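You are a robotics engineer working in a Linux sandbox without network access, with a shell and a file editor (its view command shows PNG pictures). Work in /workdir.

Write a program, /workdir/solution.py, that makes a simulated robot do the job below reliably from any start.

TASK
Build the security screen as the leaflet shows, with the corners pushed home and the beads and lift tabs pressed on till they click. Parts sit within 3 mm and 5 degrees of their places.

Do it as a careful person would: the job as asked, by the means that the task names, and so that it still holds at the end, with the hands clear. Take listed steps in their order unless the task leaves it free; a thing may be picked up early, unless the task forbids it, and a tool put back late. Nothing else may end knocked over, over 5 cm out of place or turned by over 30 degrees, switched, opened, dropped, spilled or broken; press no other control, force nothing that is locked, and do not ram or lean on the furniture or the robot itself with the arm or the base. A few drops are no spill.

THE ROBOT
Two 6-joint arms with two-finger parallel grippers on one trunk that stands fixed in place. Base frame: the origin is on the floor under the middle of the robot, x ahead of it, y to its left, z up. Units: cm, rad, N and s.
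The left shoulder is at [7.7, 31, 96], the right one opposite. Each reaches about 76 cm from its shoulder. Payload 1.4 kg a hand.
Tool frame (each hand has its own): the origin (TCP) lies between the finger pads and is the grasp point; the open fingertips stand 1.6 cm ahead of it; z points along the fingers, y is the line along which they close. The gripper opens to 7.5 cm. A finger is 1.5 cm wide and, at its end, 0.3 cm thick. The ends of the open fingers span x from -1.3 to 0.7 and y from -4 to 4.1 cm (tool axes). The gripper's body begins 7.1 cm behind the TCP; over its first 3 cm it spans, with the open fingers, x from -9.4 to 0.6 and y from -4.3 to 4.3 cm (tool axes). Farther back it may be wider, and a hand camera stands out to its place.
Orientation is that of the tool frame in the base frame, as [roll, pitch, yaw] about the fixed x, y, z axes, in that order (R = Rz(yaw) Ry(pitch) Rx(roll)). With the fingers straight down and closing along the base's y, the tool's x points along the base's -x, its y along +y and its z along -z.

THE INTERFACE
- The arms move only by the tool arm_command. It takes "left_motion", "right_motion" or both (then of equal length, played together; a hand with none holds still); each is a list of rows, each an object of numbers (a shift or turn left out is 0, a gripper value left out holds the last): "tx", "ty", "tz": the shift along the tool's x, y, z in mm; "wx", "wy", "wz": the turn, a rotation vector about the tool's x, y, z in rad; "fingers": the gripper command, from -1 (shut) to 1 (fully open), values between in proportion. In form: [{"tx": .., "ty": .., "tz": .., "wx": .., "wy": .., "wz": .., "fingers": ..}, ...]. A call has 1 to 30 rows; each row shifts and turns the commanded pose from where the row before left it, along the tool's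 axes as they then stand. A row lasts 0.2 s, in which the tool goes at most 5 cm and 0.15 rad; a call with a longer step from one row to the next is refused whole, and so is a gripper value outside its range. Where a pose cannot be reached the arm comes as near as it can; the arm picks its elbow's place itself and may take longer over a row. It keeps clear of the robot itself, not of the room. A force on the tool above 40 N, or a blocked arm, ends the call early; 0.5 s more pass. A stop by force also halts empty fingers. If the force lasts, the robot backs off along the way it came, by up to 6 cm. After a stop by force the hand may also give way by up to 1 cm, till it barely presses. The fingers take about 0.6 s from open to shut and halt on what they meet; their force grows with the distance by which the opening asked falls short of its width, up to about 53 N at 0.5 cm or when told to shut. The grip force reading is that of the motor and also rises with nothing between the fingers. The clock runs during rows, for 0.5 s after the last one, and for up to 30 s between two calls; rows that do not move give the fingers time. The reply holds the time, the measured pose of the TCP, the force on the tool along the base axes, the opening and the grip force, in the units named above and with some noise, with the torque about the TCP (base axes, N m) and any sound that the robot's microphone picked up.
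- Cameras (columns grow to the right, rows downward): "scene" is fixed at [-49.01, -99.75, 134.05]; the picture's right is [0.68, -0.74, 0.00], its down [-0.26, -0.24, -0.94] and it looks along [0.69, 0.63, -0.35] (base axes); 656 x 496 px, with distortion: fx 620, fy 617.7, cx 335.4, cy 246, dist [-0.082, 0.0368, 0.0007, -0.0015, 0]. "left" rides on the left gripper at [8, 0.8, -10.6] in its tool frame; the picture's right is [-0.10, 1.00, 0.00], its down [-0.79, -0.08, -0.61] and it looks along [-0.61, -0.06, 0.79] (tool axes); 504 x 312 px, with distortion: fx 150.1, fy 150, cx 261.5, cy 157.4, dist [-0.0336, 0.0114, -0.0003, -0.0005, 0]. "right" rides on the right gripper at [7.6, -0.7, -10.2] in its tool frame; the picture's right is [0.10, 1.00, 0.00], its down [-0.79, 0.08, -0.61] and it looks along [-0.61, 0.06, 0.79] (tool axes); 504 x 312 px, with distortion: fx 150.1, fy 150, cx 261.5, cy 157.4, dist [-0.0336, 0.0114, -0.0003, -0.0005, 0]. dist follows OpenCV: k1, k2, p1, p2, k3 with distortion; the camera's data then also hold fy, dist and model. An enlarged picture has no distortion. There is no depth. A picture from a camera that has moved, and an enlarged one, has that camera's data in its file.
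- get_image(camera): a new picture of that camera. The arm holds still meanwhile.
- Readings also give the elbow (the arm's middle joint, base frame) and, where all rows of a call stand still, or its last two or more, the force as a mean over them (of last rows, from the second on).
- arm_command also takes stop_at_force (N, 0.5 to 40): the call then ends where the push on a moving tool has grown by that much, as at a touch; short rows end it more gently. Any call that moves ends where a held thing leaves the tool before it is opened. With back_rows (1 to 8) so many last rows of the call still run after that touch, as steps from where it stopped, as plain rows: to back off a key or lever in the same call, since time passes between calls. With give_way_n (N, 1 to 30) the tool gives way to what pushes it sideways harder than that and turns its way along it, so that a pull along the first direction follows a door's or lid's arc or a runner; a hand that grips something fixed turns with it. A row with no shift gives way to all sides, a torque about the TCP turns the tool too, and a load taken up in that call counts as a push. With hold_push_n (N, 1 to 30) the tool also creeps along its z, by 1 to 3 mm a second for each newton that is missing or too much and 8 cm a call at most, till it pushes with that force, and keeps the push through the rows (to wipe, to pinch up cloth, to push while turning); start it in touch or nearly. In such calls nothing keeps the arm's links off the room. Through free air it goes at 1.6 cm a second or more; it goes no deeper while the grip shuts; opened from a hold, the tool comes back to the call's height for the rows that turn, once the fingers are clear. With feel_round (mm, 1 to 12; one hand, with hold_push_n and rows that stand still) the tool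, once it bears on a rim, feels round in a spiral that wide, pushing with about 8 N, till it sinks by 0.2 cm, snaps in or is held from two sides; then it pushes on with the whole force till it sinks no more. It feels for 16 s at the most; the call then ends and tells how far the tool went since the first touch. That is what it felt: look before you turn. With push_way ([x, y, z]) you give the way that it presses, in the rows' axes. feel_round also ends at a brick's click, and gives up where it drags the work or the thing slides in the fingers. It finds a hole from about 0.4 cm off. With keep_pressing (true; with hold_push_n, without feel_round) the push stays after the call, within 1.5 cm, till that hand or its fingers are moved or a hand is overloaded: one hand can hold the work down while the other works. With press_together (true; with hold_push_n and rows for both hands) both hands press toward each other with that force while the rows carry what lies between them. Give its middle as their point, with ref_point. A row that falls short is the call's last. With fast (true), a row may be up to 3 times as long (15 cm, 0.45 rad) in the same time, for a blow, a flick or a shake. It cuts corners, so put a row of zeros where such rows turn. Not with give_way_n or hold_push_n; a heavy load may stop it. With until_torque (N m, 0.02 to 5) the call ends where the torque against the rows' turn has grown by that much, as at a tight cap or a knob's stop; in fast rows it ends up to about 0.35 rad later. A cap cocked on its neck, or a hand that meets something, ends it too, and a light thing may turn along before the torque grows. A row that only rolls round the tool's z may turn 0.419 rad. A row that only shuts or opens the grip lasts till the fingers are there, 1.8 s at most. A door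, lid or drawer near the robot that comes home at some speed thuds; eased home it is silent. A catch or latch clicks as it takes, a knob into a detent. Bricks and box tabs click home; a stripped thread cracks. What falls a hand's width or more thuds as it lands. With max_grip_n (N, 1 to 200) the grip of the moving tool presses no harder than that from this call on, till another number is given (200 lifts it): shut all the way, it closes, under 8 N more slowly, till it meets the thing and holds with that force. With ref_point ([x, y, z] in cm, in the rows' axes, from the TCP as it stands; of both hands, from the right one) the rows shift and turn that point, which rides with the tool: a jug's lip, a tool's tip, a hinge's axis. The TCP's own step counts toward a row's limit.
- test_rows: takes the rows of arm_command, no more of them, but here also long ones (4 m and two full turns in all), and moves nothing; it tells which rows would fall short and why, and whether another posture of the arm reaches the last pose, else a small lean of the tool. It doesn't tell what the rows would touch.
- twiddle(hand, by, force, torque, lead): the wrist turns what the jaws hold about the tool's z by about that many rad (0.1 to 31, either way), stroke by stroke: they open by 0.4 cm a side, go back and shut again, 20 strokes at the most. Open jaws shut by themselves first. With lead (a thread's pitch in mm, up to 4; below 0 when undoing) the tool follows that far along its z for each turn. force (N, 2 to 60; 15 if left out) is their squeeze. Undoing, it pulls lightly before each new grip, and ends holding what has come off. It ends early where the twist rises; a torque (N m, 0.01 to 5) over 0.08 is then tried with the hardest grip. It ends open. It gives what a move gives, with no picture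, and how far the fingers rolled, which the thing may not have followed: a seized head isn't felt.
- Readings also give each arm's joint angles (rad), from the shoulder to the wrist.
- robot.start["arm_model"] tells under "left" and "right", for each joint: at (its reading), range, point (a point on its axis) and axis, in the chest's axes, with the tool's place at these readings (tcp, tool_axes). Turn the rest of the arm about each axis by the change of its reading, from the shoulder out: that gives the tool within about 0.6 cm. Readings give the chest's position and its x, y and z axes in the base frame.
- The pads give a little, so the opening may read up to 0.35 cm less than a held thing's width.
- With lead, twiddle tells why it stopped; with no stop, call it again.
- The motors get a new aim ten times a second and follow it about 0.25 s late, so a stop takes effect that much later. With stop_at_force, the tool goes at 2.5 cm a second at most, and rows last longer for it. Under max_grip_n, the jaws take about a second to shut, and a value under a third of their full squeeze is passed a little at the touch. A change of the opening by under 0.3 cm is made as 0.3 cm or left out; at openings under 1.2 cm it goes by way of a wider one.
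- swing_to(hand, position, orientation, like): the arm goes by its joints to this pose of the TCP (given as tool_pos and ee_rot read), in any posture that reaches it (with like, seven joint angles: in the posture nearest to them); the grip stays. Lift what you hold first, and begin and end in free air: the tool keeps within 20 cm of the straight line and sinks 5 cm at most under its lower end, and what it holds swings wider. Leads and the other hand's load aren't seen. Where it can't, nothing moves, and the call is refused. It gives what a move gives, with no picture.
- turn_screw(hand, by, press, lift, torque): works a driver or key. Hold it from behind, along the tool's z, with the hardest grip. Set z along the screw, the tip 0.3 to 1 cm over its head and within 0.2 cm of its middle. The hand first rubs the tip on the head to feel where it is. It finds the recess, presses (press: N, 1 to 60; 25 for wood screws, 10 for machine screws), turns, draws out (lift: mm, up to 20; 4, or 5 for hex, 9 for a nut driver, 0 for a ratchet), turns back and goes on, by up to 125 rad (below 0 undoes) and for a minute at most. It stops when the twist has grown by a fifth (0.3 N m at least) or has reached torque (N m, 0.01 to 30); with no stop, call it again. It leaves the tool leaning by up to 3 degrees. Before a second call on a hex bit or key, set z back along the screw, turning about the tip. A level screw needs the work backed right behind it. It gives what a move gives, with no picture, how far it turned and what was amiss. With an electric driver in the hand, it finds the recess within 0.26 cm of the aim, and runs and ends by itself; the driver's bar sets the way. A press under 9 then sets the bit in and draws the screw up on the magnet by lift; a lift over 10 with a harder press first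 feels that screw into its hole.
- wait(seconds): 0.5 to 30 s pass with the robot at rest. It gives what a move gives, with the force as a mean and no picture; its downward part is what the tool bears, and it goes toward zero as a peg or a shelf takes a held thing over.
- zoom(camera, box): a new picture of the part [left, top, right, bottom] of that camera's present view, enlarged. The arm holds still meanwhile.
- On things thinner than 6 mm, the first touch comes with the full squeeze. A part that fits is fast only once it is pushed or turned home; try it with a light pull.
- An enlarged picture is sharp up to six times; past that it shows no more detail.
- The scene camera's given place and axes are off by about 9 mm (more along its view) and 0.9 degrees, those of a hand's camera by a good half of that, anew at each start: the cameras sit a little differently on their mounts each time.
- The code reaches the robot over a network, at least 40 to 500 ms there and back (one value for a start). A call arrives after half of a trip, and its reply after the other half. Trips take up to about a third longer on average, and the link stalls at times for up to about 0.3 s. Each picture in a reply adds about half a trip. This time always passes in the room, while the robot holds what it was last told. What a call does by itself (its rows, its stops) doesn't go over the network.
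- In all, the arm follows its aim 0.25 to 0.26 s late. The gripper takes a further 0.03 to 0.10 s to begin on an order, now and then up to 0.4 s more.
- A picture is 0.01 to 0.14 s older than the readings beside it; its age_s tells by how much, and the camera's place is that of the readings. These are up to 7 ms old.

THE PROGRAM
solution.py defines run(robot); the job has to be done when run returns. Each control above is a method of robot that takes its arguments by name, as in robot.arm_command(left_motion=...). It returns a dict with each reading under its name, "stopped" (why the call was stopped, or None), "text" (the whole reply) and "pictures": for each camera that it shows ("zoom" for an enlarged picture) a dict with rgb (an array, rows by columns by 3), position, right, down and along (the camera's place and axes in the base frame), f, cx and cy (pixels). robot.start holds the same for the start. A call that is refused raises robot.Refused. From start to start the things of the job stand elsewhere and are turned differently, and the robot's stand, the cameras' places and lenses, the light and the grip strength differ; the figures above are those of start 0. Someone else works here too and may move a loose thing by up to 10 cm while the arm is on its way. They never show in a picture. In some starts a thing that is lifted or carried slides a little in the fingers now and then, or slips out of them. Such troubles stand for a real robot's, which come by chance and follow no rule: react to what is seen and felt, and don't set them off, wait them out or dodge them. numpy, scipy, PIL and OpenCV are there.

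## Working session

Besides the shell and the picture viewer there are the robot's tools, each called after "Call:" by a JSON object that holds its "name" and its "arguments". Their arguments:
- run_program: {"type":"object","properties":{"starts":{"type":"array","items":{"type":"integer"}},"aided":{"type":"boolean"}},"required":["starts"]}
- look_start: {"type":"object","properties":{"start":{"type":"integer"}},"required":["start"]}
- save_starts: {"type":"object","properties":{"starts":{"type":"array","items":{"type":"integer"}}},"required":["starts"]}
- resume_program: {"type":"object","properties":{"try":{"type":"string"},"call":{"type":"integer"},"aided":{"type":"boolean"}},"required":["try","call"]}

Start 0 reads:
time_s: 0.0
left_tool_pos: [27.05, 45.0, 95.46]
left_ee_rot: [3.136, -0.009, 3.141]
left_ft_force: [0.4, 1.0, -0.6]
left_torque: [0.0, -0.02, -0.02]
left_width: 7.49
left_grasp_force: 0.1
left_joint angles: [-0.527, 0.098, 0.0, 1.826, 1.223, 1.58, -0.527]
left_elbow: [10.01, 32.29, 122.31]
right_tool_pos: [31.33, -53.99, 95.64]
right_ee_rot: [-3.128, 0.004, 3.14]
right_ft_force: [0.0, 0.2, 0.1]
right_torque: [0.0, 0.03, -0.02]
right_width: 7.49
right_grasp_force: 0.0
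right_joint angles: [-0.675, 0.417, 0.0, 1.412, 1.3, 1.578, -0.674]
right_elbow: [15.9, -37.89, 120.09]
chest position: [0.01, -0.0, 96.0]
chest axes: [[1.0, -0.0002, 0.0], [0.0002, 1.0, 0.0], [0.0, 0.0, 1.0]]
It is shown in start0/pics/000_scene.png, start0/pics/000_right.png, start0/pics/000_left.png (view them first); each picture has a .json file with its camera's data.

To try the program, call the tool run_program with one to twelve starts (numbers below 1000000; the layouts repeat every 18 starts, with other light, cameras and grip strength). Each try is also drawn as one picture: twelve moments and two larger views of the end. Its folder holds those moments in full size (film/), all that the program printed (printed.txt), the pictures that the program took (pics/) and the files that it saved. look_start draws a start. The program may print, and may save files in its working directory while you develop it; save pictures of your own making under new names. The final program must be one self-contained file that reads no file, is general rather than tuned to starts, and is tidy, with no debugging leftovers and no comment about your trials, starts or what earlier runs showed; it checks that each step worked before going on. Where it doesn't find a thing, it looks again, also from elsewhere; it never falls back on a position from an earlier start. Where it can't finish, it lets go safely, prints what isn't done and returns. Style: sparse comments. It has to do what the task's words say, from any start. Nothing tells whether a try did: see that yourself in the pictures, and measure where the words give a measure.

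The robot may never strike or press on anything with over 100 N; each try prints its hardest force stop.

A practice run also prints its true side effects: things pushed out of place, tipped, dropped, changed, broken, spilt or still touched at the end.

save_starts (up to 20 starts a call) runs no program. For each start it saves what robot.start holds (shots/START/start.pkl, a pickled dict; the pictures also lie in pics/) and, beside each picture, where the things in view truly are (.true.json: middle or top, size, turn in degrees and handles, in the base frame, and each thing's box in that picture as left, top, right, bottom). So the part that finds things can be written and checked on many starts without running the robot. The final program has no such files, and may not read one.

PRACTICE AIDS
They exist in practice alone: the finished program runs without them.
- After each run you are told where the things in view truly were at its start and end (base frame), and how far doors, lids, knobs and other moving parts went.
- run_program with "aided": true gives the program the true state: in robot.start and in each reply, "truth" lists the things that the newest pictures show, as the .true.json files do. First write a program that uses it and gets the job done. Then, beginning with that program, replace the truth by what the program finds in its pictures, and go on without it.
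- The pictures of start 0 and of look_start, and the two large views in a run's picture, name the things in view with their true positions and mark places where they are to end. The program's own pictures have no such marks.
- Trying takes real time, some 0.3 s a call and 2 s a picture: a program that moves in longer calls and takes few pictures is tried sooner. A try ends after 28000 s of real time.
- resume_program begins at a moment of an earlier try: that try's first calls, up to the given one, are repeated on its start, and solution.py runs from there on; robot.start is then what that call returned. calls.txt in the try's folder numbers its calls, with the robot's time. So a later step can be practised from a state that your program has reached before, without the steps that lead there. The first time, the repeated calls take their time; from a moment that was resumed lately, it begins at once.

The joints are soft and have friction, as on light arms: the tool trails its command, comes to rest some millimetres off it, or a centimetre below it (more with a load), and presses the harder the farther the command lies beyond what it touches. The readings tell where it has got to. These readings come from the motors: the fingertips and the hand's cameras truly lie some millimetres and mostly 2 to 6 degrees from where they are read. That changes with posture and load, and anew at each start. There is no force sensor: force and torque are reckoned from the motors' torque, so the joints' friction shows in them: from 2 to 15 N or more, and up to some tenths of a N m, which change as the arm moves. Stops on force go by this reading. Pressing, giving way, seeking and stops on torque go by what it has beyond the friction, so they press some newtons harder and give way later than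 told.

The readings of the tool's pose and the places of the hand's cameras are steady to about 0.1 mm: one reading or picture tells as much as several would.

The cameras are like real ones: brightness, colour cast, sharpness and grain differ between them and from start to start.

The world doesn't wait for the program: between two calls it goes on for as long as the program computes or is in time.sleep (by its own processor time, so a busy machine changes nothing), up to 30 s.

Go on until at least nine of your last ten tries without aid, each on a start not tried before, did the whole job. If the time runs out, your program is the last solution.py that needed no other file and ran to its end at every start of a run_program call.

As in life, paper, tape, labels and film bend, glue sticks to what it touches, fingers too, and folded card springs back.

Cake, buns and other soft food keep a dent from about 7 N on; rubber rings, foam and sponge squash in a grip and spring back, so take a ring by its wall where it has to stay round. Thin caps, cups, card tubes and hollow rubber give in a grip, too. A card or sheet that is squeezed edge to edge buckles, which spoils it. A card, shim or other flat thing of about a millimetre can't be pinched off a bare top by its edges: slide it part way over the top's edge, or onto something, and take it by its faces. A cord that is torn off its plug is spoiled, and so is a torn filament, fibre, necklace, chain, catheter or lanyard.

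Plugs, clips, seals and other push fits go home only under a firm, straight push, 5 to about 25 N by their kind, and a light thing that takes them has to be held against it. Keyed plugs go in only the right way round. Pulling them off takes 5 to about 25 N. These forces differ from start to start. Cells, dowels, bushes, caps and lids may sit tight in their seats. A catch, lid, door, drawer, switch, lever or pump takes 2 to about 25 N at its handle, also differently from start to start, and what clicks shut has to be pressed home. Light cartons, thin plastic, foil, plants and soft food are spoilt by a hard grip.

```bash
cd /workdir; ls -laR . | head -50; cat start0/pics/*.json; nproc; free -g; python3 -c "import cv2, numpy, scipy; print(cv2.__version__, numpy.__version__, scipy.__version__)"
```

```text
.:
total 16
drwxr-xr-x  4 agent agent 4096 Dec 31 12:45 .
drwxr-xr-x 22 root  root  4096 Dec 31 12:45 ..
drwxr-xr-x  2 agent agent 4096 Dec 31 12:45 pics
drwxr-xr-x  3 agent agent 4096 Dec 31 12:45 start0

./pics:
total 8
drwxr-xr-x 2 agent agent 4096 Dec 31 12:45 .
drwxr-xr-x 4 agent agent 4096 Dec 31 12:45 ..

./start0:
total 12
drwxr-xr-x 3 agent agent 4096 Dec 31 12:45 .
drwxr-xr-x 4 agent agent 4096 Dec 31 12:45 ..
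drwxr-xr-x 2 agent agent 4096 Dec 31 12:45 pics

./start0/pics:
total 904
drwxr-xr-x 2 agent agent   4096 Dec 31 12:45 .
drwxr-xr-x 3 agent agent   4096 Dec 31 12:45 ..
-rw-r--r-- 1 agent agent    274 Jan  1  1970 000_left.json
-rw-r--r-- 1 agent agent 221025 Jan  1  1970 000_left.png
-rw-r--r-- 1 agent agent    278 Jan  1  1970 000_right.json
-rw-r--r-- 1 agent agent 237277 Jan  1  1970 000_right.png
-rw-r--r-- 1 agent agent    276 Jan  1  1970 000_scene.json
-rw-r--r-- 1 agent agent 445332 Jan  1  1970 000_scene.png
{"position": [19.1, 45.82, 106.07], "right": [0.0981, 0.9951, 0.0055], "down": [0.7919, -0.0814, 0.6052], "along": [0.6028, -0.055, -0.796], "f": 150.1, "cx": 261.5, "cy": 157.4, "fy": 150.0, "dist": [-0.0336, 0.0114, -0.0003, -0.0005, 0], "model": "radial", "age_s": 0.042}{"position": [23.63, -54.49, 105.79], "right": [-0.0947, 0.9954, -0.0128], "down": [0.7845, 0.0826, 0.6146], "along": [0.6128, 0.0482, -0.7888], "f": 150.1, "cx": 261.5, "cy": 157.4, "fy": 150.0, "dist": [-0.0336, 0.0114, -0.0003, -0.0005, 0], "model": "radial", "age_s": 0.022}{"position": [-49.01, -99.75, 134.05], "right": [0.6757, -0.7372, 0.0], "down": [-0.2598, -0.2381, -0.9358], "along": [0.6899, 0.6323, -0.3524], "f": 620.0, "cx": 335.4, "cy": 246.0, "fy": 617.7, "dist": [-0.082, 0.0368, 0.0007, -0.0015, 0], "model": "radial", "age_s": 0.027}2
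               total        used        free      shared  buff/cache   available
Mem:               3           0           3           0           0           3
Swap:              0           0           0
4.12.0 2.3.5 1.16.1
```

View /workdir/start0/pics/000_scene.png

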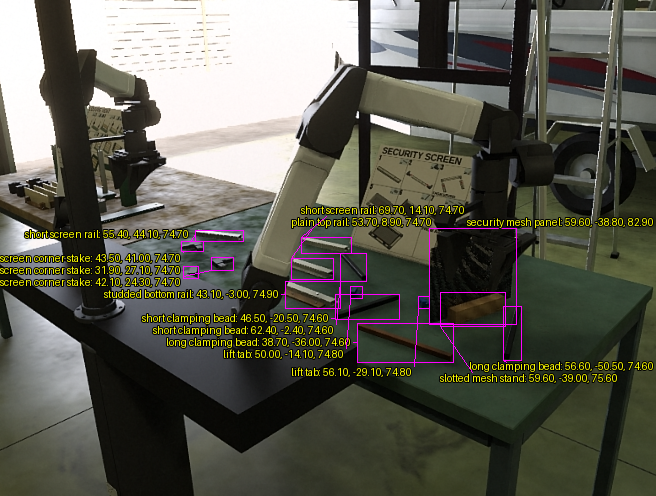

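View /workdir/start0/pics/000_right.png

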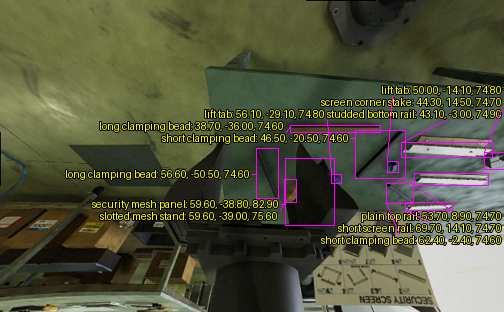

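View /workdir/start0/pics/000_left.png

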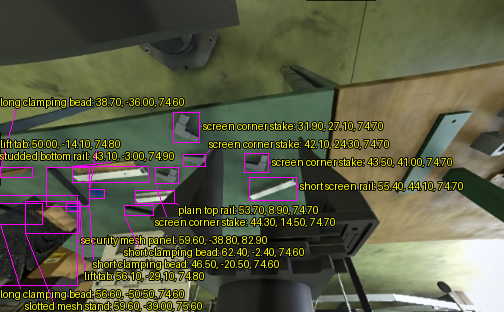

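Call:
{"name": "save_starts", "arguments": {"starts": [0,1,2,3,4,5,6,7,8,9,10,11,12,13,14,15,16,17]}}

```text
shots/0: start.pkl, pics/000_scene.true.json, pics/000_right.true.json, pics/000_left.true.json
shots/1: start.pkl, pics/000_scene.true.json, pics/000_right.true.json, pics/000_left.true.json
shots/2: start.pkl, pics/000_scene.true.json, pics/000_right.true.json, pics/000_left.true.json
shots/3: start.pkl, pics/000_scene.true.json, pics/000_right.true.json, pics/000_left.true.json
shots/4: start.pkl, pics/000_scene.true.json, pics/000_right.true.json, pics/000_left.true.json
shots/5: start.pkl, pics/000_scene.true.json, pics/000_right.true.json, pics/000_left.true.json
shots/6: start.pkl, pics/000_scene.true.json, pics/000_right.true.json, pics/000_left.true.json
shots/7: start.pkl, pics/000_scene.true.json, pics/000_right.true.json, pics/000_left.true.json
shots/8: start.pkl, pics/000_scene.true.json, pics/000_right.true.json, pics/000_left.true.json
shots/9: start.pkl, pics/000_scene.true.json, pics/000_right.true.json, pics/000_left.true.json
shots/10: start.pkl, pics/000_scene.true.json, pics/000_right.true.json, pics/000_left.true.json
shots/11: start.pkl, pics/000_scene.true.json, pics/000_right.true.json, pics/000_left.true.json
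shots/12: start.pkl, pics/000_scene.true.json, pics/000_right.true.json, pics/000_left.true.json
shots/13: start.pkl, pics/000_scene.true.json, pics/000_right.true.json, pics/000_left.true.json
shots/14: start.pkl, pics/000_scene.true.json, pics/000_right.true.json, pics/000_left.true.json
shots/15: start.pkl, pics/000_scene.true.json, pics/000_right.true.json, pics/000_left.true.json
shots/16: start.pkl, pics/000_scene.true.json, pics/000_right.true.json, pics/000_left.true.json
shots/17: start.pkl, pics/000_scene.true.json, pics/000_right.true.json, pics/000_left.true.json
```

```bash
cd /workdir; ls -R shots/0; cat shots/0/pics/000_scene.true.json; echo; python3 -c "
import pickle
d=pickle.load(open('shots/0/start.pkl','rb'))
for k,v in d.items():
    if k=='pictures':
        for c,p in v.items():
            print(c,{kk:(vv.shape if hasattr(vv,'shape') else vv) for kk,vv in p.items()})
    else: print(k,repr(v))
"
```

```text
shots/0:
pics
start.pkl

shots/0/pics:
000_left.json
000_left.png
000_left.true.json
000_right.json
000_right.png
000_right.true.json
000_scene.json
000_scene.png
000_scene.true.json
{"time_s": 0.0, "things": [{"name": "studded bottom rail", "centre": [43.1, -3.0, 74.9], "size": [21.6, 3.2, 1.9], "yaw": -90.0, "tilt": 0, "foot_top_z": [74.0, 75.9], "box": [285, 281, 340, 308]}, {"name": "plain top rail", "centre": [53.7, 8.9, 74.7], "size": [21.6, 3.2, 1.4], "yaw": 91.0, "tilt": 0, "foot_top_z": [74.0, 75.4], "box": [291, 258, 333, 279]}, {"name": "security mesh panel", "centre": [59.6, -38.8, 82.9], "size": [23.7, 16.7, 0.2], "yaw": -17.0, "tilt": 89, "foot_top_z": [74.6, 91.3], "box": [429, 228, 516, 324]}, {"name": "short screen rail", "centre": [69.7, 14.1, 74.7], "size": [14.6, 3.2, 1.4], "yaw": -81.0, "tilt": 0, "foot_top_z": [74.0, 75.4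], "box": [301, 237, 351, 253]}, {"name": "short screen rail", "centre": [55.4, 44.1, 74.7], "size": [14.6, 3.2, 1.4], "yaw": -68.0, "tilt": 0, "foot_top_z": [74.0, 75.4], "box": [195, 230, 243, 241]}, {"name": "screen corner stake", "centre": [44.3, 14.5, 74.7], "size": [5.4, 5.4, 1.4], "yaw": 142.0, "tilt": 0, "foot_top_z": [74.0, 75.4]}, {"name": "screen corner stake", "centre": [31.9, 27.1, 74.7], "size": [5.4, 5.4, 1.4], "yaw": 50.0, "tilt": 0, "foot_top_z": [74.0, 75.4], "box": [183, 266, 198, 278]}, {"name": "screen corner stake", "centre": [43.5, 41.0, 74.7], "size": [5.4, 5.4, 1.4], "yaw": 157.0, "tilt": 0, "foot_top_z": [74.0, 75.4], "box": [181, 241, 203, 251]}, {"name": "screen corner stake", "centre": [42.1, 24.3, 74.7], "size": [5.4, 5.4, 1.4], "yaw": -104.0, "tilt": 0, "foot_top_z": [74.0, 75.4], "box": [211, 257, 233, 270]}, {"name": "short clamping bead", "centre": [62.4, -2.4, 74.6], "size": [16.8, 1.1, 1.2], "yaw": 60.0, "tilt": 0, "foot_top_z": [74.0, 75.2], "box": [340, 253, 366, 281]}, {"name": "short clamping bead", "centre": [46.5, -20.5, 74.6], "size": [16.8, 1.1, 1.2], "yaw": -13.0, "tilt": 0, "foot_top_z": [74.0, 75.2], "box": [335, 294, 399, 319]}, {"name": "long clamping bead", "centre": [38.7, -36.0, 74.6], "size": [21.4, 1.1, 1.2], "yaw": -86.0, "tilt": 0, "foot_top_z": [74.0, 75.2], "box": [357, 323, 453, 362]}, {"name": "long clamping bead", "centre": [56.6, -50.5, 74.6], "size": [21.4, 1.1, 1.2], "yaw": 21.0, "tilt": 0, "foot_top_z": [74.0, 75.2], "box": [503, 306, 521, 360]}, {"name": "lift tab", "centre": [50.0, -14.1, 74.8], "size": [2.8, 1.6, 2.0], "yaw": 25.0, "tilt": 90, "foot_top_z": [74.0, 75.6], "box": [350, 286, 362, 298]}, {"name": "lift tab", "centre": [56.1, -29.1, 74.8], "size": [2.8, 1.6, 2.0], "yaw": 51.0, "tilt": 90, "foot_top_z":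 [74.0, 75.6], "box": [418, 296, 429, 308]}, {"name": "slotted mesh stand", "centre": [59.6, -39.0, 75.6], "size": [5.6, 14.0, 3.2], "yaw": -107.0, "tilt": 0, "foot_top_z": [74.0, 77.2], "box": [440, 292, 505, 326]}]}
stopped None
text 'time_s: 0.0\nleft_tool_pos: [27.05, 45.0, 95.46]\nleft_ee_rot: [3.136, -0.009, 3.141]\nleft_ft_force: [0.4, 1.0, -0.6]\nleft_torque: [0.0, -0.02, -0.02]\nleft_width: 7.49\nleft_grasp_force: 0.1\nleft_joint angles: [-0.527, 0.098, 0.0, 1.826, 1.223, 1.58, -0.527]\nleft_elbow: [10.01, 32.29, 122.31]\nright_tool_pos: [31.33, -53.99, 95.64]\nright_ee_rot: [-3.128, 0.004, 3.14]\nright_ft_force: [0.0, 0.2, 0.1]\nright_torque: [0.0, 0.03, -0.02]\nright_width: 7.49\nright_grasp_force: 0.0\nright_joint angles: [-0.675, 0.417, 0.0, 1.412, 1.3, 1.578, -0.674]\nright_elbow: [15.9, -37.89, 120.09]\nchest position: [0.01, -0.0, 96.0]\nchest axes: [[1.0, -0.0002, 0.0], [0.0002, 1.0, 0.0], [0.0, 0.0, 1.0]]'
time_s 0.0
left_tool_pos [27.05, 45.0, 95.46]
left_ee_rot [3.136, -0.009, 3.141]
left_ft_force [0.4, 1.0, -0.6]
left_torque [0.0, -0.02, -0.02]
left_width 7.49
left_grasp_force 0.1
left_joint angles [-0.527, 0.098, 0.0, 1.826, 1.223, 1.58, -0.527]
left_elbow [10.01, 32.29, 122.31]
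right_tool_pos [31.33, -53.99, 95.64]
right_ee_rot [-3.128, 0.004, 3.14]
right_ft_force [0.0, 0.2, 0.1]
right_torque [0.0, 0.03, -0.02]
right_width 7.49
right_grasp_force 0.0
right_joint angles [-0.675, 0.417, 0.0, 1.412, 1.3, 1.578, -0.674]
right_elbow [15.9, -37.89, 120.09]
chest position [0.01, -0.0, 96.0]
chest axes [[1.0, -0.0002, 0.0], [0.0002, 1.0, 0.0], [0.0, 0.0, 1.0]]
scene {'position': (3,), 'right': (3,), 'down': (3,), 'along': (3,), 'f': 620.0, 'cx': 335.4, 'cy': 246.0, 'fy': 617.7, 'dist': (5,), 'model': 'radial', 'age_s': 0.027, 'rgb': (496, 656, 3)}
right {'position': (3,), 'right': (3,), 'down': (3,), 'along': (3,), 'f': 150.1, 'cx': 261.5, 'cy': 157.4, 'fy': 150.0, 'dist': (5,), 'model': 'radial', 'age_s': 0.022, 'rgb': (312, 504, 3)}
left {'position': (3,), 'right': (3,), 'down': (3,), 'along': (3,), 'f': 150.1, 'cx': 261.5, 'cy': 157.4, 'fy': 150.0, 'dist': (5,), 'model': 'radial', 'age_s': 0.042, 'rgb': (312, 504, 3)}
arm_model {'left': {'at': [-0.52779, 0.09739, 0.0, 1.82561, 1.22313, 1.57987, -0.52744], 'range': [[-2.58309, 3.01942], [-1.53589, 2.05949], [0.0, 0.0], [0.03491, 3.05433], [-1.53589, 1.53589], [0.03491, 3.10669], [-2.05949, 2.05949]], 'point': [[6.0, 30.0, -4.09], [7.73, 31.0, 0.0], [7.73, 31.0, 0.0], [9.95, 32.3, 26.28], [31.6, 44.92, 23.45], [34.98, 46.89, 16.04], [31.54, 44.92, 12.52]], 'axis': [[0.0, 0.0, -1.0], [-0.5036, 0.864, 0.0], [0.0, 0.0, 0.0], [-0.5036, 0.864, 0.0], [-0.5036, 0.864, 0.0], [0.8639, 0.5036, -0.0045], [0.0085, -0.0056, 0.9999]], 'slides': [False, False, False, False, False, False, False], 'tcp': [27.03, 45.0, -0.54], 'tool_axes': [[-1.0, -0.0004, 0.0085], [-0.0003, 1.0, 0.0056], [-0.0085, 0.0056, -0.9999]]}, 'right': {'at': [-0.67544, 0.41696, 0.0, 1.41197, 1.30097, 1.57865, -0.6737], 'range': [[-2.58309, 3.01942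], [-1.53589, 2.05949], [0.0, 0.0], [0.03491, 3.05433], [-1.53589, 1.53589], [0.03491, 3.10669], [-2.05949, 2.05949]], 'point': [[6.0, -30.0, -4.09], [7.56, -31.25, 0.0], [7.56, -31.25, 0.0], [15.91, -37.93, 24.14], [35.59, -53.7, 23.69], [38.74, -56.23, 16.33], [35.67, -53.8, 12.76]], 'axis': [[0.0, 0.0, 1.0], [0.6252, 0.7804, 0.0], [0.0, 0.0, 0.0], [0.6252, 0.7804, 0.0], [0.6252, 0.7804, 0.0], [-0.7804, 0.6252, -0.0117], [0.0043, -0.0134, -0.9999]], 'slides': [False, False, False, False, False, False, False], 'tcp': [31.32, -53.97, -0.36], 'tool_axes': [[-1.0, 0.0018, -0.0043], [0.0019, 0.9999, -0.0134], [0.0043, -0.0134, -0.9999]]}}
```

View /workdir/shots/0/pics/000_scene.png

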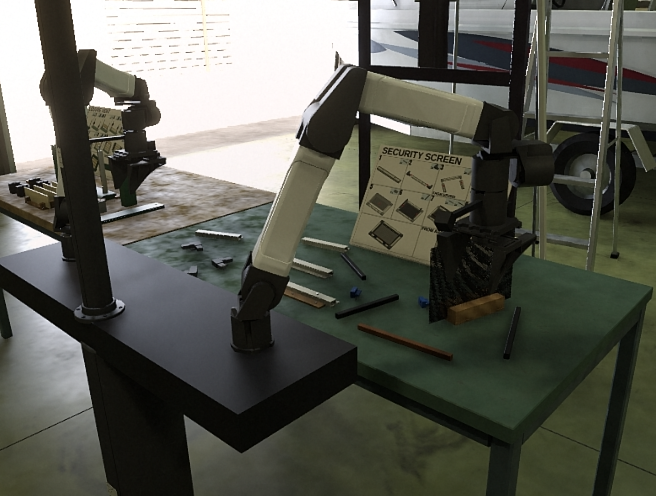

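```bash
cd /workdir; cat > montage.py <<'EOF'
import sys, cv2, numpy as np
def montage(files, out, cols=3, scale=1.0):
    ims=[cv2.imread(f) if isinstance(f,str) else f for f in files]
    ims=[cv2.resize(i,None,fx=scale,fy=scale,interpolation=cv2.INTER_AREA if scale<1 else cv2.INTER_CUBIC) for i in ims]
    h=max(i.shape[0] for i in ims); w=max(i.shape[1] for i in ims)
    rows=(len(ims)+cols-1)//cols
    M=np.zeros((rows*h,cols*w,3),np.uint8)
    for k,i in enumerate(ims):
        M[k//cols*h:k//cols*h+i.shape[0],k%cols*w:k%cols*w+i.shape[1]]=i
    cv2.imwrite(out,M)
if __name__=='__main__':
    montage(sys.argv[4:],sys.argv[1],int(sys.argv[2]),float(sys.argv[3]))
EOF
mkdir -p v; python3 montage.py v/a.png 3 1 shots/{1,2,3,4,5,6,7,8,9}/pics/000_scene.png
python3 - <<'EOF'
import json
for s in range(18):
    th={}
    for c in ['scene','left','right']:
        for t in json.load(open(f'/workdir/shots/{s}/pics/000_{c}.true.json'))['things']:
            th[(t['name'],tuple(t['centre']))]=t
    print(s,len(th))
    if s<4:
      for t in th.values(): print('   ',t['name'],t['centre'],t['size'],t['yaw'],t['tilt'],t['foot_top_z'])
    else:
      for t in th.values():
        if t['name'].startswith(('studded','security')): print('   ',t['name'],t['centre'],t['size'],t['yaw'],t['tilt'],t['foot_top_z'])
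EOF
cat > solution.py <<'EOF'
def run(robot):
    robot.zoom(camera="scene", box=[345,135,485,265])
    robot.zoom(camera="scene", box=[365,140,475,205])
    robot.zoom(camera="scene", box=[345,180,455,262])
    robot.zoom(camera="scene", box=[275,230,385,320])
    robot.zoom(camera="scene", box=[160,215,260,290])
    r=robot.zoom(camera="right", box=[305,240,445,312])
    print(r['text'])
    print({k:(v if k!='rgb' else v.shape) for k,v in r['pictures']['zoom'].items()})
    robot.zoom(camera="right", box=[380,120,504,220])
    robot.zoom(camera="left", box=[160,100,300,210])
EOF
```

```text
0 16
    studded bottom rail [43.1, -3.0, 74.9] [21.6, 3.2, 1.9] -90.0 0 [74.0, 75.9]
    plain top rail [53.7, 8.9, 74.7] [21.6, 3.2, 1.4] 91.0 0 [74.0, 75.4]
    security mesh panel [59.6, -38.8, 82.9] [23.7, 16.7, 0.2] -17.0 89 [74.6, 91.3]
    short screen rail [69.7, 14.1, 74.7] [14.6, 3.2, 1.4] -81.0 0 [74.0, 75.4]
    short screen rail [55.4, 44.1, 74.7] [14.6, 3.2, 1.4] -68.0 0 [74.0, 75.4]
    screen corner stake [44.3, 14.5, 74.7] [5.4, 5.4, 1.4] 142.0 0 [74.0, 75.4]
    screen corner stake [31.9, 27.1, 74.7] [5.4, 5.4, 1.4] 50.0 0 [74.0, 75.4]
    screen corner stake [43.5, 41.0, 74.7] [5.4, 5.4, 1.4] 157.0 0 [74.0, 75.4]
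    screen corner stake [42.1, 24.3, 74.7] [5.4, 5.4, 1.4] -104.0 0 [74.0, 75.4]
    short clamping bead [62.4, -2.4, 74.6] [16.8, 1.1, 1.2] 60.0 0 [74.0, 75.2]
    short clamping bead [46.5, -20.5, 74.6] [16.8, 1.1, 1.2] -13.0 0 [74.0, 75.2]
    long clamping bead [38.7, -36.0, 74.6] [21.4, 1.1, 1.2] -86.0 0 [74.0, 75.2]
    long clamping bead [56.6, -50.5, 74.6] [21.4, 1.1, 1.2] 21.0 0 [74.0, 75.2]
    lift tab [50.0, -14.1, 74.8] [2.8, 1.6, 2.0] 25.0 90 [74.0, 75.6]
    lift tab [56.1, -29.1, 74.8] [2.8, 1.6, 2.0] 51.0 90 [74.0, 75.6]
    slotted mesh stand [59.6, -39.0, 75.6] [5.6, 14.0, 3.2] -107.0 0 [74.0, 77.2]
1 16
    studded bottom rail [46.0, 5.9, 74.9] [21.6, 3.2, 1.9] -83.0 0 [74.0, 75.9]
    plain top rail [62.2, 21.9, 74.7] [21.6, 3.2, 1.4] 55.0 0 [74.0, 75.4]
    security mesh panel [49.6, -32.4, 82.9] [23.7, 16.7, 0.2] 1.0 89 [74.6, 91.3]
    short screen rail [61.1, 37.7, 74.7] [14.6, 3.2, 1.4] 12.0 0 [74.0, 75.4]
    short screen rail [52.9, 49.5, 74.7] [14.6, 3.2, 1.4] 33.0 0 [74.0, 75.4]
    screen corner stake [46.8, 28.0, 74.7] [5.4, 5.4, 1.4] -35.0 0 [74.0, 75.4]
    screen corner stake [33.0, 23.2, 74.7] [5.4, 5.4, 1.4] 20.0 0 [74.0, 75.4]
    screen corner stake [46.0, 37.5, 74.7] [5.4, 5.4, 1.4] -87.0 0 [74.0, 75.4]
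    screen corner stake [37.8, 40.1, 74.7] [5.4, 5.4, 1.4] -89.0 0 [74.0, 75.4]
    short clamping bead [52.9, -9.7, 74.6] [16.8, 1.1, 1.2] 85.0 0 [74.0, 75.2]
    short clamping bead [66.5, -8.1, 74.6] [16.8, 1.1, 1.2] 116.0 0 [74.0, 75.2]
    long clamping bead [63.9, -22.9, 74.6] [21.4, 1.1, 1.2] -177.0 0 [74.0, 75.2]
    long clamping bead [44.7, -46.8, 74.6] [21.4, 1.1, 1.2] 11.0 0 [74.0, 75.2]
    lift tab [33.7, 2.1, 74.8] [2.8, 1.6, 2.0] -152.0 90 [74.0, 75.6]
    lift tab [43.2, -21.2, 74.8] [2.8, 1.6, 2.0] -179.0 90 [74.0, 75.6]
    slotted mesh stand [49.6, -32.7, 75.6] [5.6, 14.0, 3.2] -89.0 0 [74.0, 77.2]
2 16
    studded bottom rail [40.6, 3.9, 74.9] [21.6, 3.2, 1.9] -93.0 0 [74.0, 75.9]
    plain top rail [46.5, 14.6, 74.7] [21.6, 3.2, 1.4] -87.0 0 [74.0, 75.4]
    security mesh panel [42.9, -38.7, 82.9] [23.7, 16.7, 0.2] -1.0 89 [74.6, 91.3]
    short screen rail [63.3, 25.3, 74.7] [14.6, 3.2, 1.4] 153.0 0 [74.0, 75.4]
    short screen rail [56.8, 8.2, 74.7] [14.6, 3.2, 1.4] -75.0 0 [74.0, 75.4]
    screen corner stake [27.6, 2.0, 74.7] [5.4, 5.4, 1.4] 25.0 0 [74.0, 75.4]
    screen corner stake [38.2, 28.9, 74.7] [5.4, 5.4, 1.4] -174.0 0 [74.0, 75.4]
    screen corner stake [67.8, 35.7, 74.7] [5.4, 5.4, 1.4] 166.0 0 [74.0, 75.4]
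    screen corner stake [53.7, 44.3, 74.7] [5.4, 5.4, 1.4] -127.0 0 [74.0, 75.4]
    short clamping bead [54.8, -2.6, 74.6] [16.8, 1.1, 1.2] 176.0 0 [74.0, 75.2]
    short clamping bead [51.4, -21.0, 74.6] [16.8, 1.1, 1.2] 9.0 0 [74.0, 75.2]
    long clamping bead [56.9, -32.4, 74.6] [21.4, 1.1, 1.2] -2.0 0 [74.0, 75.2]
    long clamping bead [39.1, -12.2, 74.6] [21.4, 1.1, 1.2] 170.0 0 [74.0, 75.2]
    lift tab [30.1, -18.6, 74.8] [2.8, 1.6, 2.0] 44.0 90 [74.0, 75.6]
    lift tab [53.0, -13.5, 74.8] [2.8, 1.6, 2.0] -47.0 90 [74.0, 75.6]
    slotted mesh stand [42.9, -39.0, 75.6] [5.6, 14.0, 3.2] -91.0 0 [74.0, 77.2]
3 16
    studded bottom rail [52.6, 13.7, 74.9] [21.6, 3.2, 1.9] -152.0 0 [74.0, 75.9]
    plain top rail [28.6, 5.3, 74.7] [21.6, 3.2, 1.4] -81.0 0 [74.0, 75.4]
    security mesh panel [52.2, -36.4, 82.9] [23.7, 16.7, 0.2] 3.0 89 [74.6, 91.3]
    short screen rail [39.2, 32.3, 74.7] [14.6, 3.2, 1.4] -129.0 0 [74.0, 75.4]
    short screen rail [44.2, 57.1, 74.7] [14.6, 3.2, 1.4] -3.0 0 [74.0, 75.4]
    screen corner stake [44.7, 45.6, 74.7] [5.4, 5.4, 1.4] -115.0 0 [74.0, 75.4]
    screen corner stake [59.3, 25.7, 74.7] [5.4, 5.4, 1.4] -123.0 0 [74.0, 75.4]
    screen corner stake [35.8, 48.7, 74.7] [5.4, 5.4, 1.4] -28.0 0 [74.0, 75.4]
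    screen corner stake [68.8, 32.0, 74.7] [5.4, 5.4, 1.4] 56.0 0 [74.0, 75.4]
    short clamping bead [57.0, -1.7, 74.6] [16.8, 1.1, 1.2] 143.0 0 [74.0, 75.2]
    short clamping bead [54.8, -15.9, 74.6] [16.8, 1.1, 1.2] -177.0 0 [74.0, 75.2]
    long clamping bead [47.5, -12.0, 74.6] [21.4, 1.1, 1.2] 176.0 0 [74.0, 75.2]
    long clamping bead [42.3, -23.9, 74.6] [21.4, 1.1, 1.2] 17.0 0 [74.0, 75.2]
    lift tab [24.9, -16.3, 74.8] [2.8, 1.6, 2.0] -128.0 90 [74.0, 75.6]
    lift tab [40.7, -5.1, 74.8] [2.8, 1.6, 2.0] -14.0 90 [74.0, 75.6]
    slotted mesh stand [52.2, -36.6, 75.6] [5.6, 14.0, 3.2] -87.0 0 [74.0, 77.2]
4 16
    studded bottom rail [57.4, 5.3, 74.9] [21.6, 3.2, 1.9] -80.0 0 [74.0, 75.9]
    security mesh panel [45.6, -35.8, 82.9] [23.7, 16.7, 0.2] -9.0 89 [74.6, 91.3]
5 16
    studded bottom rail [49.3, 20.8, 74.9] [21.6, 3.2, 1.9] -149.0 0 [74.0, 75.9]
    security mesh panel [39.3, -30.1, 82.9] [23.7, 16.7, 0.2] 13.0 89 [74.6, 91.3]
6 16
    studded bottom rail [54.5, -22.0, 74.9] [21.6, 3.2, 1.9] 178.0 0 [74.0, 75.9]
    security mesh panel [56.6, -49.3, 82.9] [23.7, 16.7, 0.2] 12.0 89 [74.6, 91.3]
7 16
    studded bottom rail [66.2, 10.6, 74.9] [21.6, 3.2, 1.9] 80.0 0 [74.0, 75.9]
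    security mesh panel [53.0, -39.9, 82.9] [23.7, 16.7, 0.2] -3.0 89 [74.6, 91.3]
8 16
    studded bottom rail [35.8, -1.2, 74.9] [21.6, 3.2, 1.9] 93.0 0 [74.0, 75.9]
    security mesh panel [50.3, -47.8, 82.9] [23.7, 16.7, 0.2] -2.0 89 [74.6, 91.3]
9 16
    studded bottom rail [47.2, 22.9, 74.9] [21.6, 3.2, 1.9] 69.0 0 [74.0, 75.9]
    security mesh panel [51.5, -31.6, 82.9] [23.7, 16.7, 0.2] 25.0 89 [74.6, 91.3]
10 16
    studded bottom rail [59.7, 2.2, 74.9] [21.6, 3.2, 1.9] 176.0 0 [74.0, 75.9]
    security mesh panel [43.5, -46.8, 82.9] [23.7, 16.7, 0.2] 31.0 89 [74.6, 91.3]
11 16
    studded bottom rail [44.1, 14.7, 74.9] [21.6, 3.2, 1.9] -89.0 0 [74.0, 75.9]
    security mesh panel [45.3, -37.3, 82.9] [23.7, 16.7, 0.2] 2.0 89 [74.6, 91.3]
12 16
    studded bottom rail [42.3, 3.9, 74.9] [21.6, 3.2, 1.9] 90.0 0 [74.0, 75.9]
    security mesh panel [40.6, -34.3, 82.9] [23.7, 16.7, 0.2] 15.0 89 [74.6, 91.3]
13 16
    studded bottom rail [39.1, -3.2, 74.9] [21.6, 3.2, 1.9] -142.0 0 [74.0, 75.9]
    security mesh panel [40.9, -34.9, 82.9] [23.7, 16.7, 0.2] 10.0 89 [74.6, 91.3]
14 15
    studded bottom rail [44.4, 0.7, 74.9] [21.6, 3.2, 1.9] -88.0 0 [74.0, 75.9]
    security mesh panel [55.2, -37.9, 82.9] [23.7, 16.7, 0.2] 8.0 89 [74.6, 91.3]
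15 15
    studded bottom rail [57.3, 15.5, 74.9] [21.6, 3.2, 1.9] -168.0 0 [74.0, 75.9]
    security mesh panel [56.1, -45.5, 82.9] [23.7, 16.7, 0.2] 9.0 89 [74.6, 91.3]
16 16
    studded bottom rail [62.8, -4.2, 74.9] [21.6, 3.2, 1.9] -82.0 0 [74.0, 75.9]
    security mesh panel [54.0, -39.0, 82.9] [23.7, 16.7, 0.2] -11.0 89 [74.6, 91.3]
17 16
    studded bottom rail [27.3, -7.1, 74.9] [21.6, 3.2, 1.9] 92.0 0 [74.0, 75.9]
    security mesh panel [44.1, -47.4, 82.9] [23.7, 16.7, 0.2] -6.0 89 [74.6, 91.3]
```

View /workdir/v/a.png

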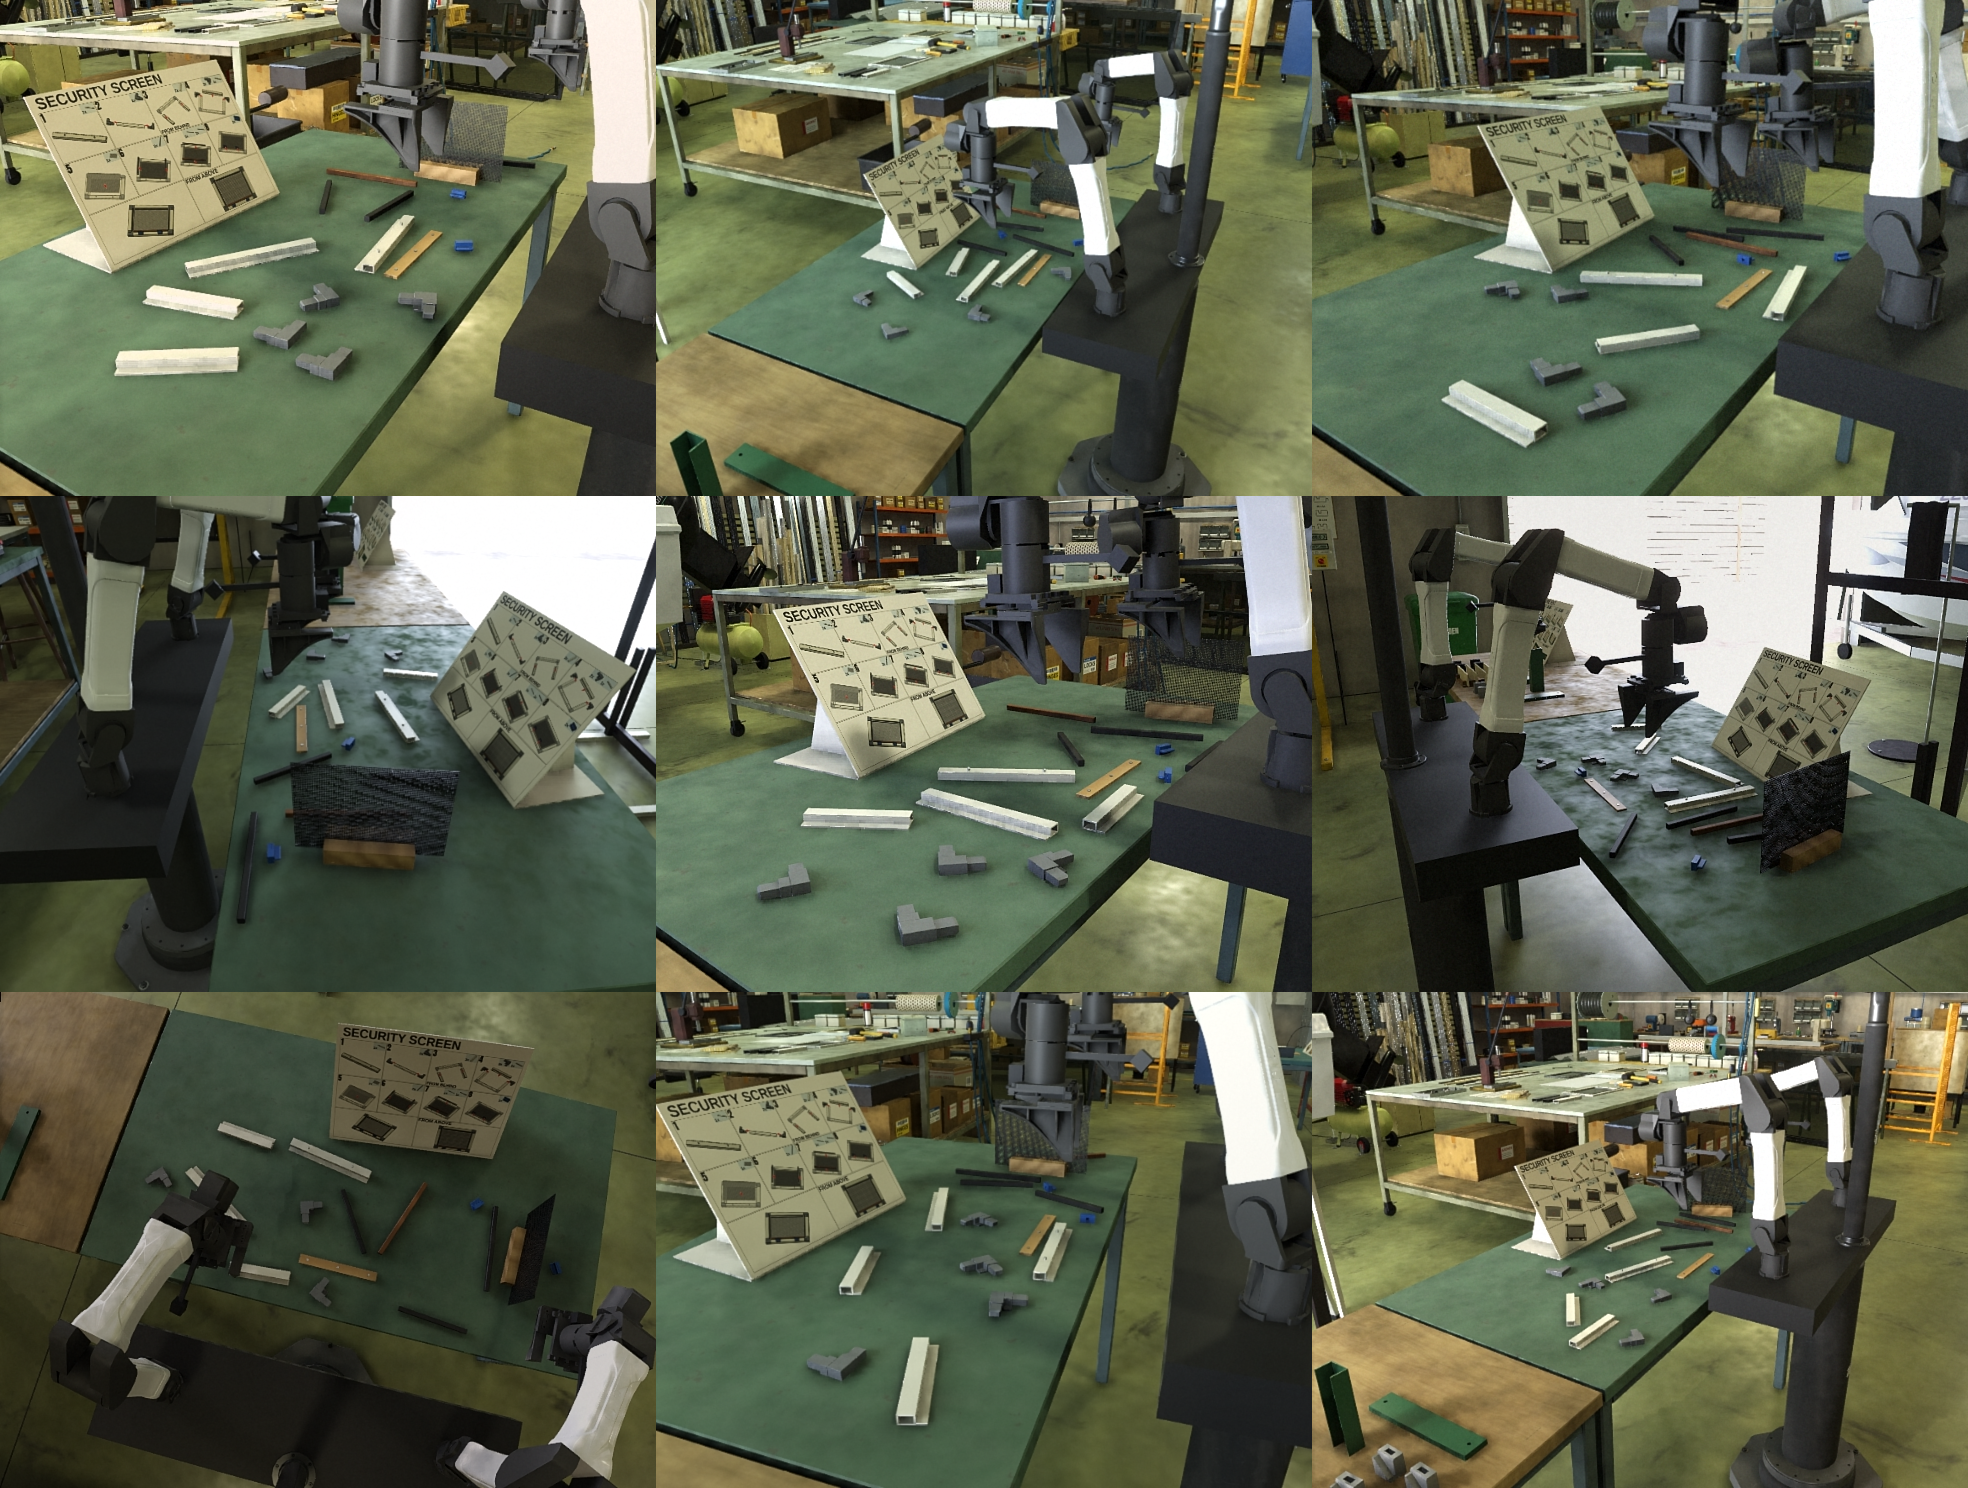

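Call:
{"name": "run_program", "arguments": {"starts": [0]}}

```text
start 0: the program ran to its end; ended at 1 s after 8 calls; force stops 0; side effects: none; picture: runs/002_start0/film.png
truly, at the start (base frame, cm): studded bottom rail middle [43.1, -3.0, 74.9], turned -90.0 degrees; plain top rail middle [53.7, 8.9, 74.7], turned 91.0 degrees; security mesh panel middle [59.6, -38.8, 82.9], turned -17.0 degrees; short screen rail middle [69.7, 14.1, 74.7], turned -81.0 degrees; short screen rail middle [55.4, 44.1, 74.7], turned -68.0 degrees; screen corner stake middle [44.3, 14.5, 74.7], turned 142.0 degrees; screen corner stake middle [31.9, 27.1, 74.7], turned 50.0 degrees; screen corner stake middle [43.5, 41.0, 74.7], turned 157.0 degrees; screen corner stake middle [42.1, 24.3, 74.7], turned -104.0 degrees; short clamping bead middle [62.4, -2.4, 74.6], turned 60.0 degrees; short clamping bead middle [46.5, -20.5, 74.6], turned -13.0 degrees; long clamping bead middle [38.7, -36.0, 74.6], turned -86.0 degrees; long clamping bead middle [56.6, -50.5, 74.6], turned 21.0 degrees; lift tab middle [50.0, -14.1, 74.8], turned 25.0 degrees; lift tab middle [56.1, -29.1, 74.8], turned 51.0 degrees; slotted mesh stand middle [59.6, -39.0, 75.6], turned -107.0 degrees
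truly, at the end (base frame, cm): studded bottom rail middle [43.1, -3.0, 74.9], turned -90.0 degrees; plain top rail middle [53.7, 8.9, 74.7], turned 91.0 degrees; security mesh panel middle [59.6, -38.8, 82.9], turned -17.0 degrees; short screen rail middle [69.7, 14.1, 74.7], turned -81.0 degrees; short screen rail middle [55.4, 44.1, 74.7], turned -68.0 degrees; screen corner stake middle [44.3, 14.5, 74.7], turned 142.0 degrees; screen corner stake middle [31.9, 27.1, 74.7], turned 50.0 degrees; screen corner stake middle [43.5, 41.0, 74.7], turned 157.0 degrees; screen corner stake middle [42.1, 24.3, 74.7], turned -104.0 degrees; short clamping bead middle [62.4, -2.4, 74.6], turned 60.0 degrees; short clamping bead middle [46.5, -20.5, 74.6], turned -13.0 degrees; long clamping bead middle [38.7, -36.0, 74.6], turned -86.0 degrees; long clamping bead middle [56.6, -50.5, 74.6], turned 21.0 degrees; lift tab middle [50.0, -14.1, 74.8], turned 25.0 degrees; lift tab middle [56.1, -29.1, 74.8], turned 51.0 degrees; slotted mesh stand middle [59.6, -39.0, 75.6], turned -107.0 degrees
3.50 times; it has an f, cx and cy of its own
{'position': array([ 23.64, -54.48, 105.79]), 'right': array([-0.0951,  0.9954, -0.0131]), 'down': array([0.7845, 0.083 , 0.6146]), 'along': array([ 0.6128,  0.0482, -0.7888]), 'f': 524.7, 'cx': -154.0, 'cy': -251.3, 'age_s': 0.029, 'rgb': (313, 504, 3)}
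```

```bash
cd /workdir; ls -R runs/ | head -60; cat runs/002_start0/calls.txt; cat runs/002_start0/printed.txt; python3 montage.py v/a.png 3 1 runs/002_start0/pics/*zoom*.png
```

```text
runs/:
002_start0

runs/002_start0:
calls.txt
film
film.png
pics
printed.txt
solution.py

runs/002_start0/film:
00_0s.png
01_0s.png
02_0s.png
03_0s.png
04_0s.png
05_0s.png
06_1s.png
07_1s.png
08_1s.png
09_1s.png
10_1s.png
11_1s.png

runs/002_start0/pics:
000_left.json
000_left.png
000_right.json
000_right.png
000_scene.json
000_scene.png
001_zoom.json
001_zoom.png
002_zoom.json
002_zoom.png
003_zoom.json
003_zoom.png
004_zoom.json
004_zoom.png
005_zoom.json
005_zoom.png
006_zoom.json
006_zoom.png
007_zoom.json
007_zoom.png
008_zoom.json
008_zoom.png
1 0.1 s zoom
2 0.1 s zoom
3 0.2 s zoom
4 0.3 s zoom
5 0.4 s zoom
6 0.5 s zoom
7 0.6 s zoom
8 0.7 s zoom
3.50 times; it has an f, cx and cy of its own
{'position': array([ 23.64, -54.48, 105.79]), 'right': array([-0.0951,  0.9954, -0.0131]), 'down': array([0.7845, 0.083 , 0.6146]), 'along': array([ 0.6128,  0.0482, -0.7888]), 'f': 524.7, 'cx': -154.0, 'cy': -251.3, 'age_s': 0.029, 'rgb': (313, 504, 3)}
```

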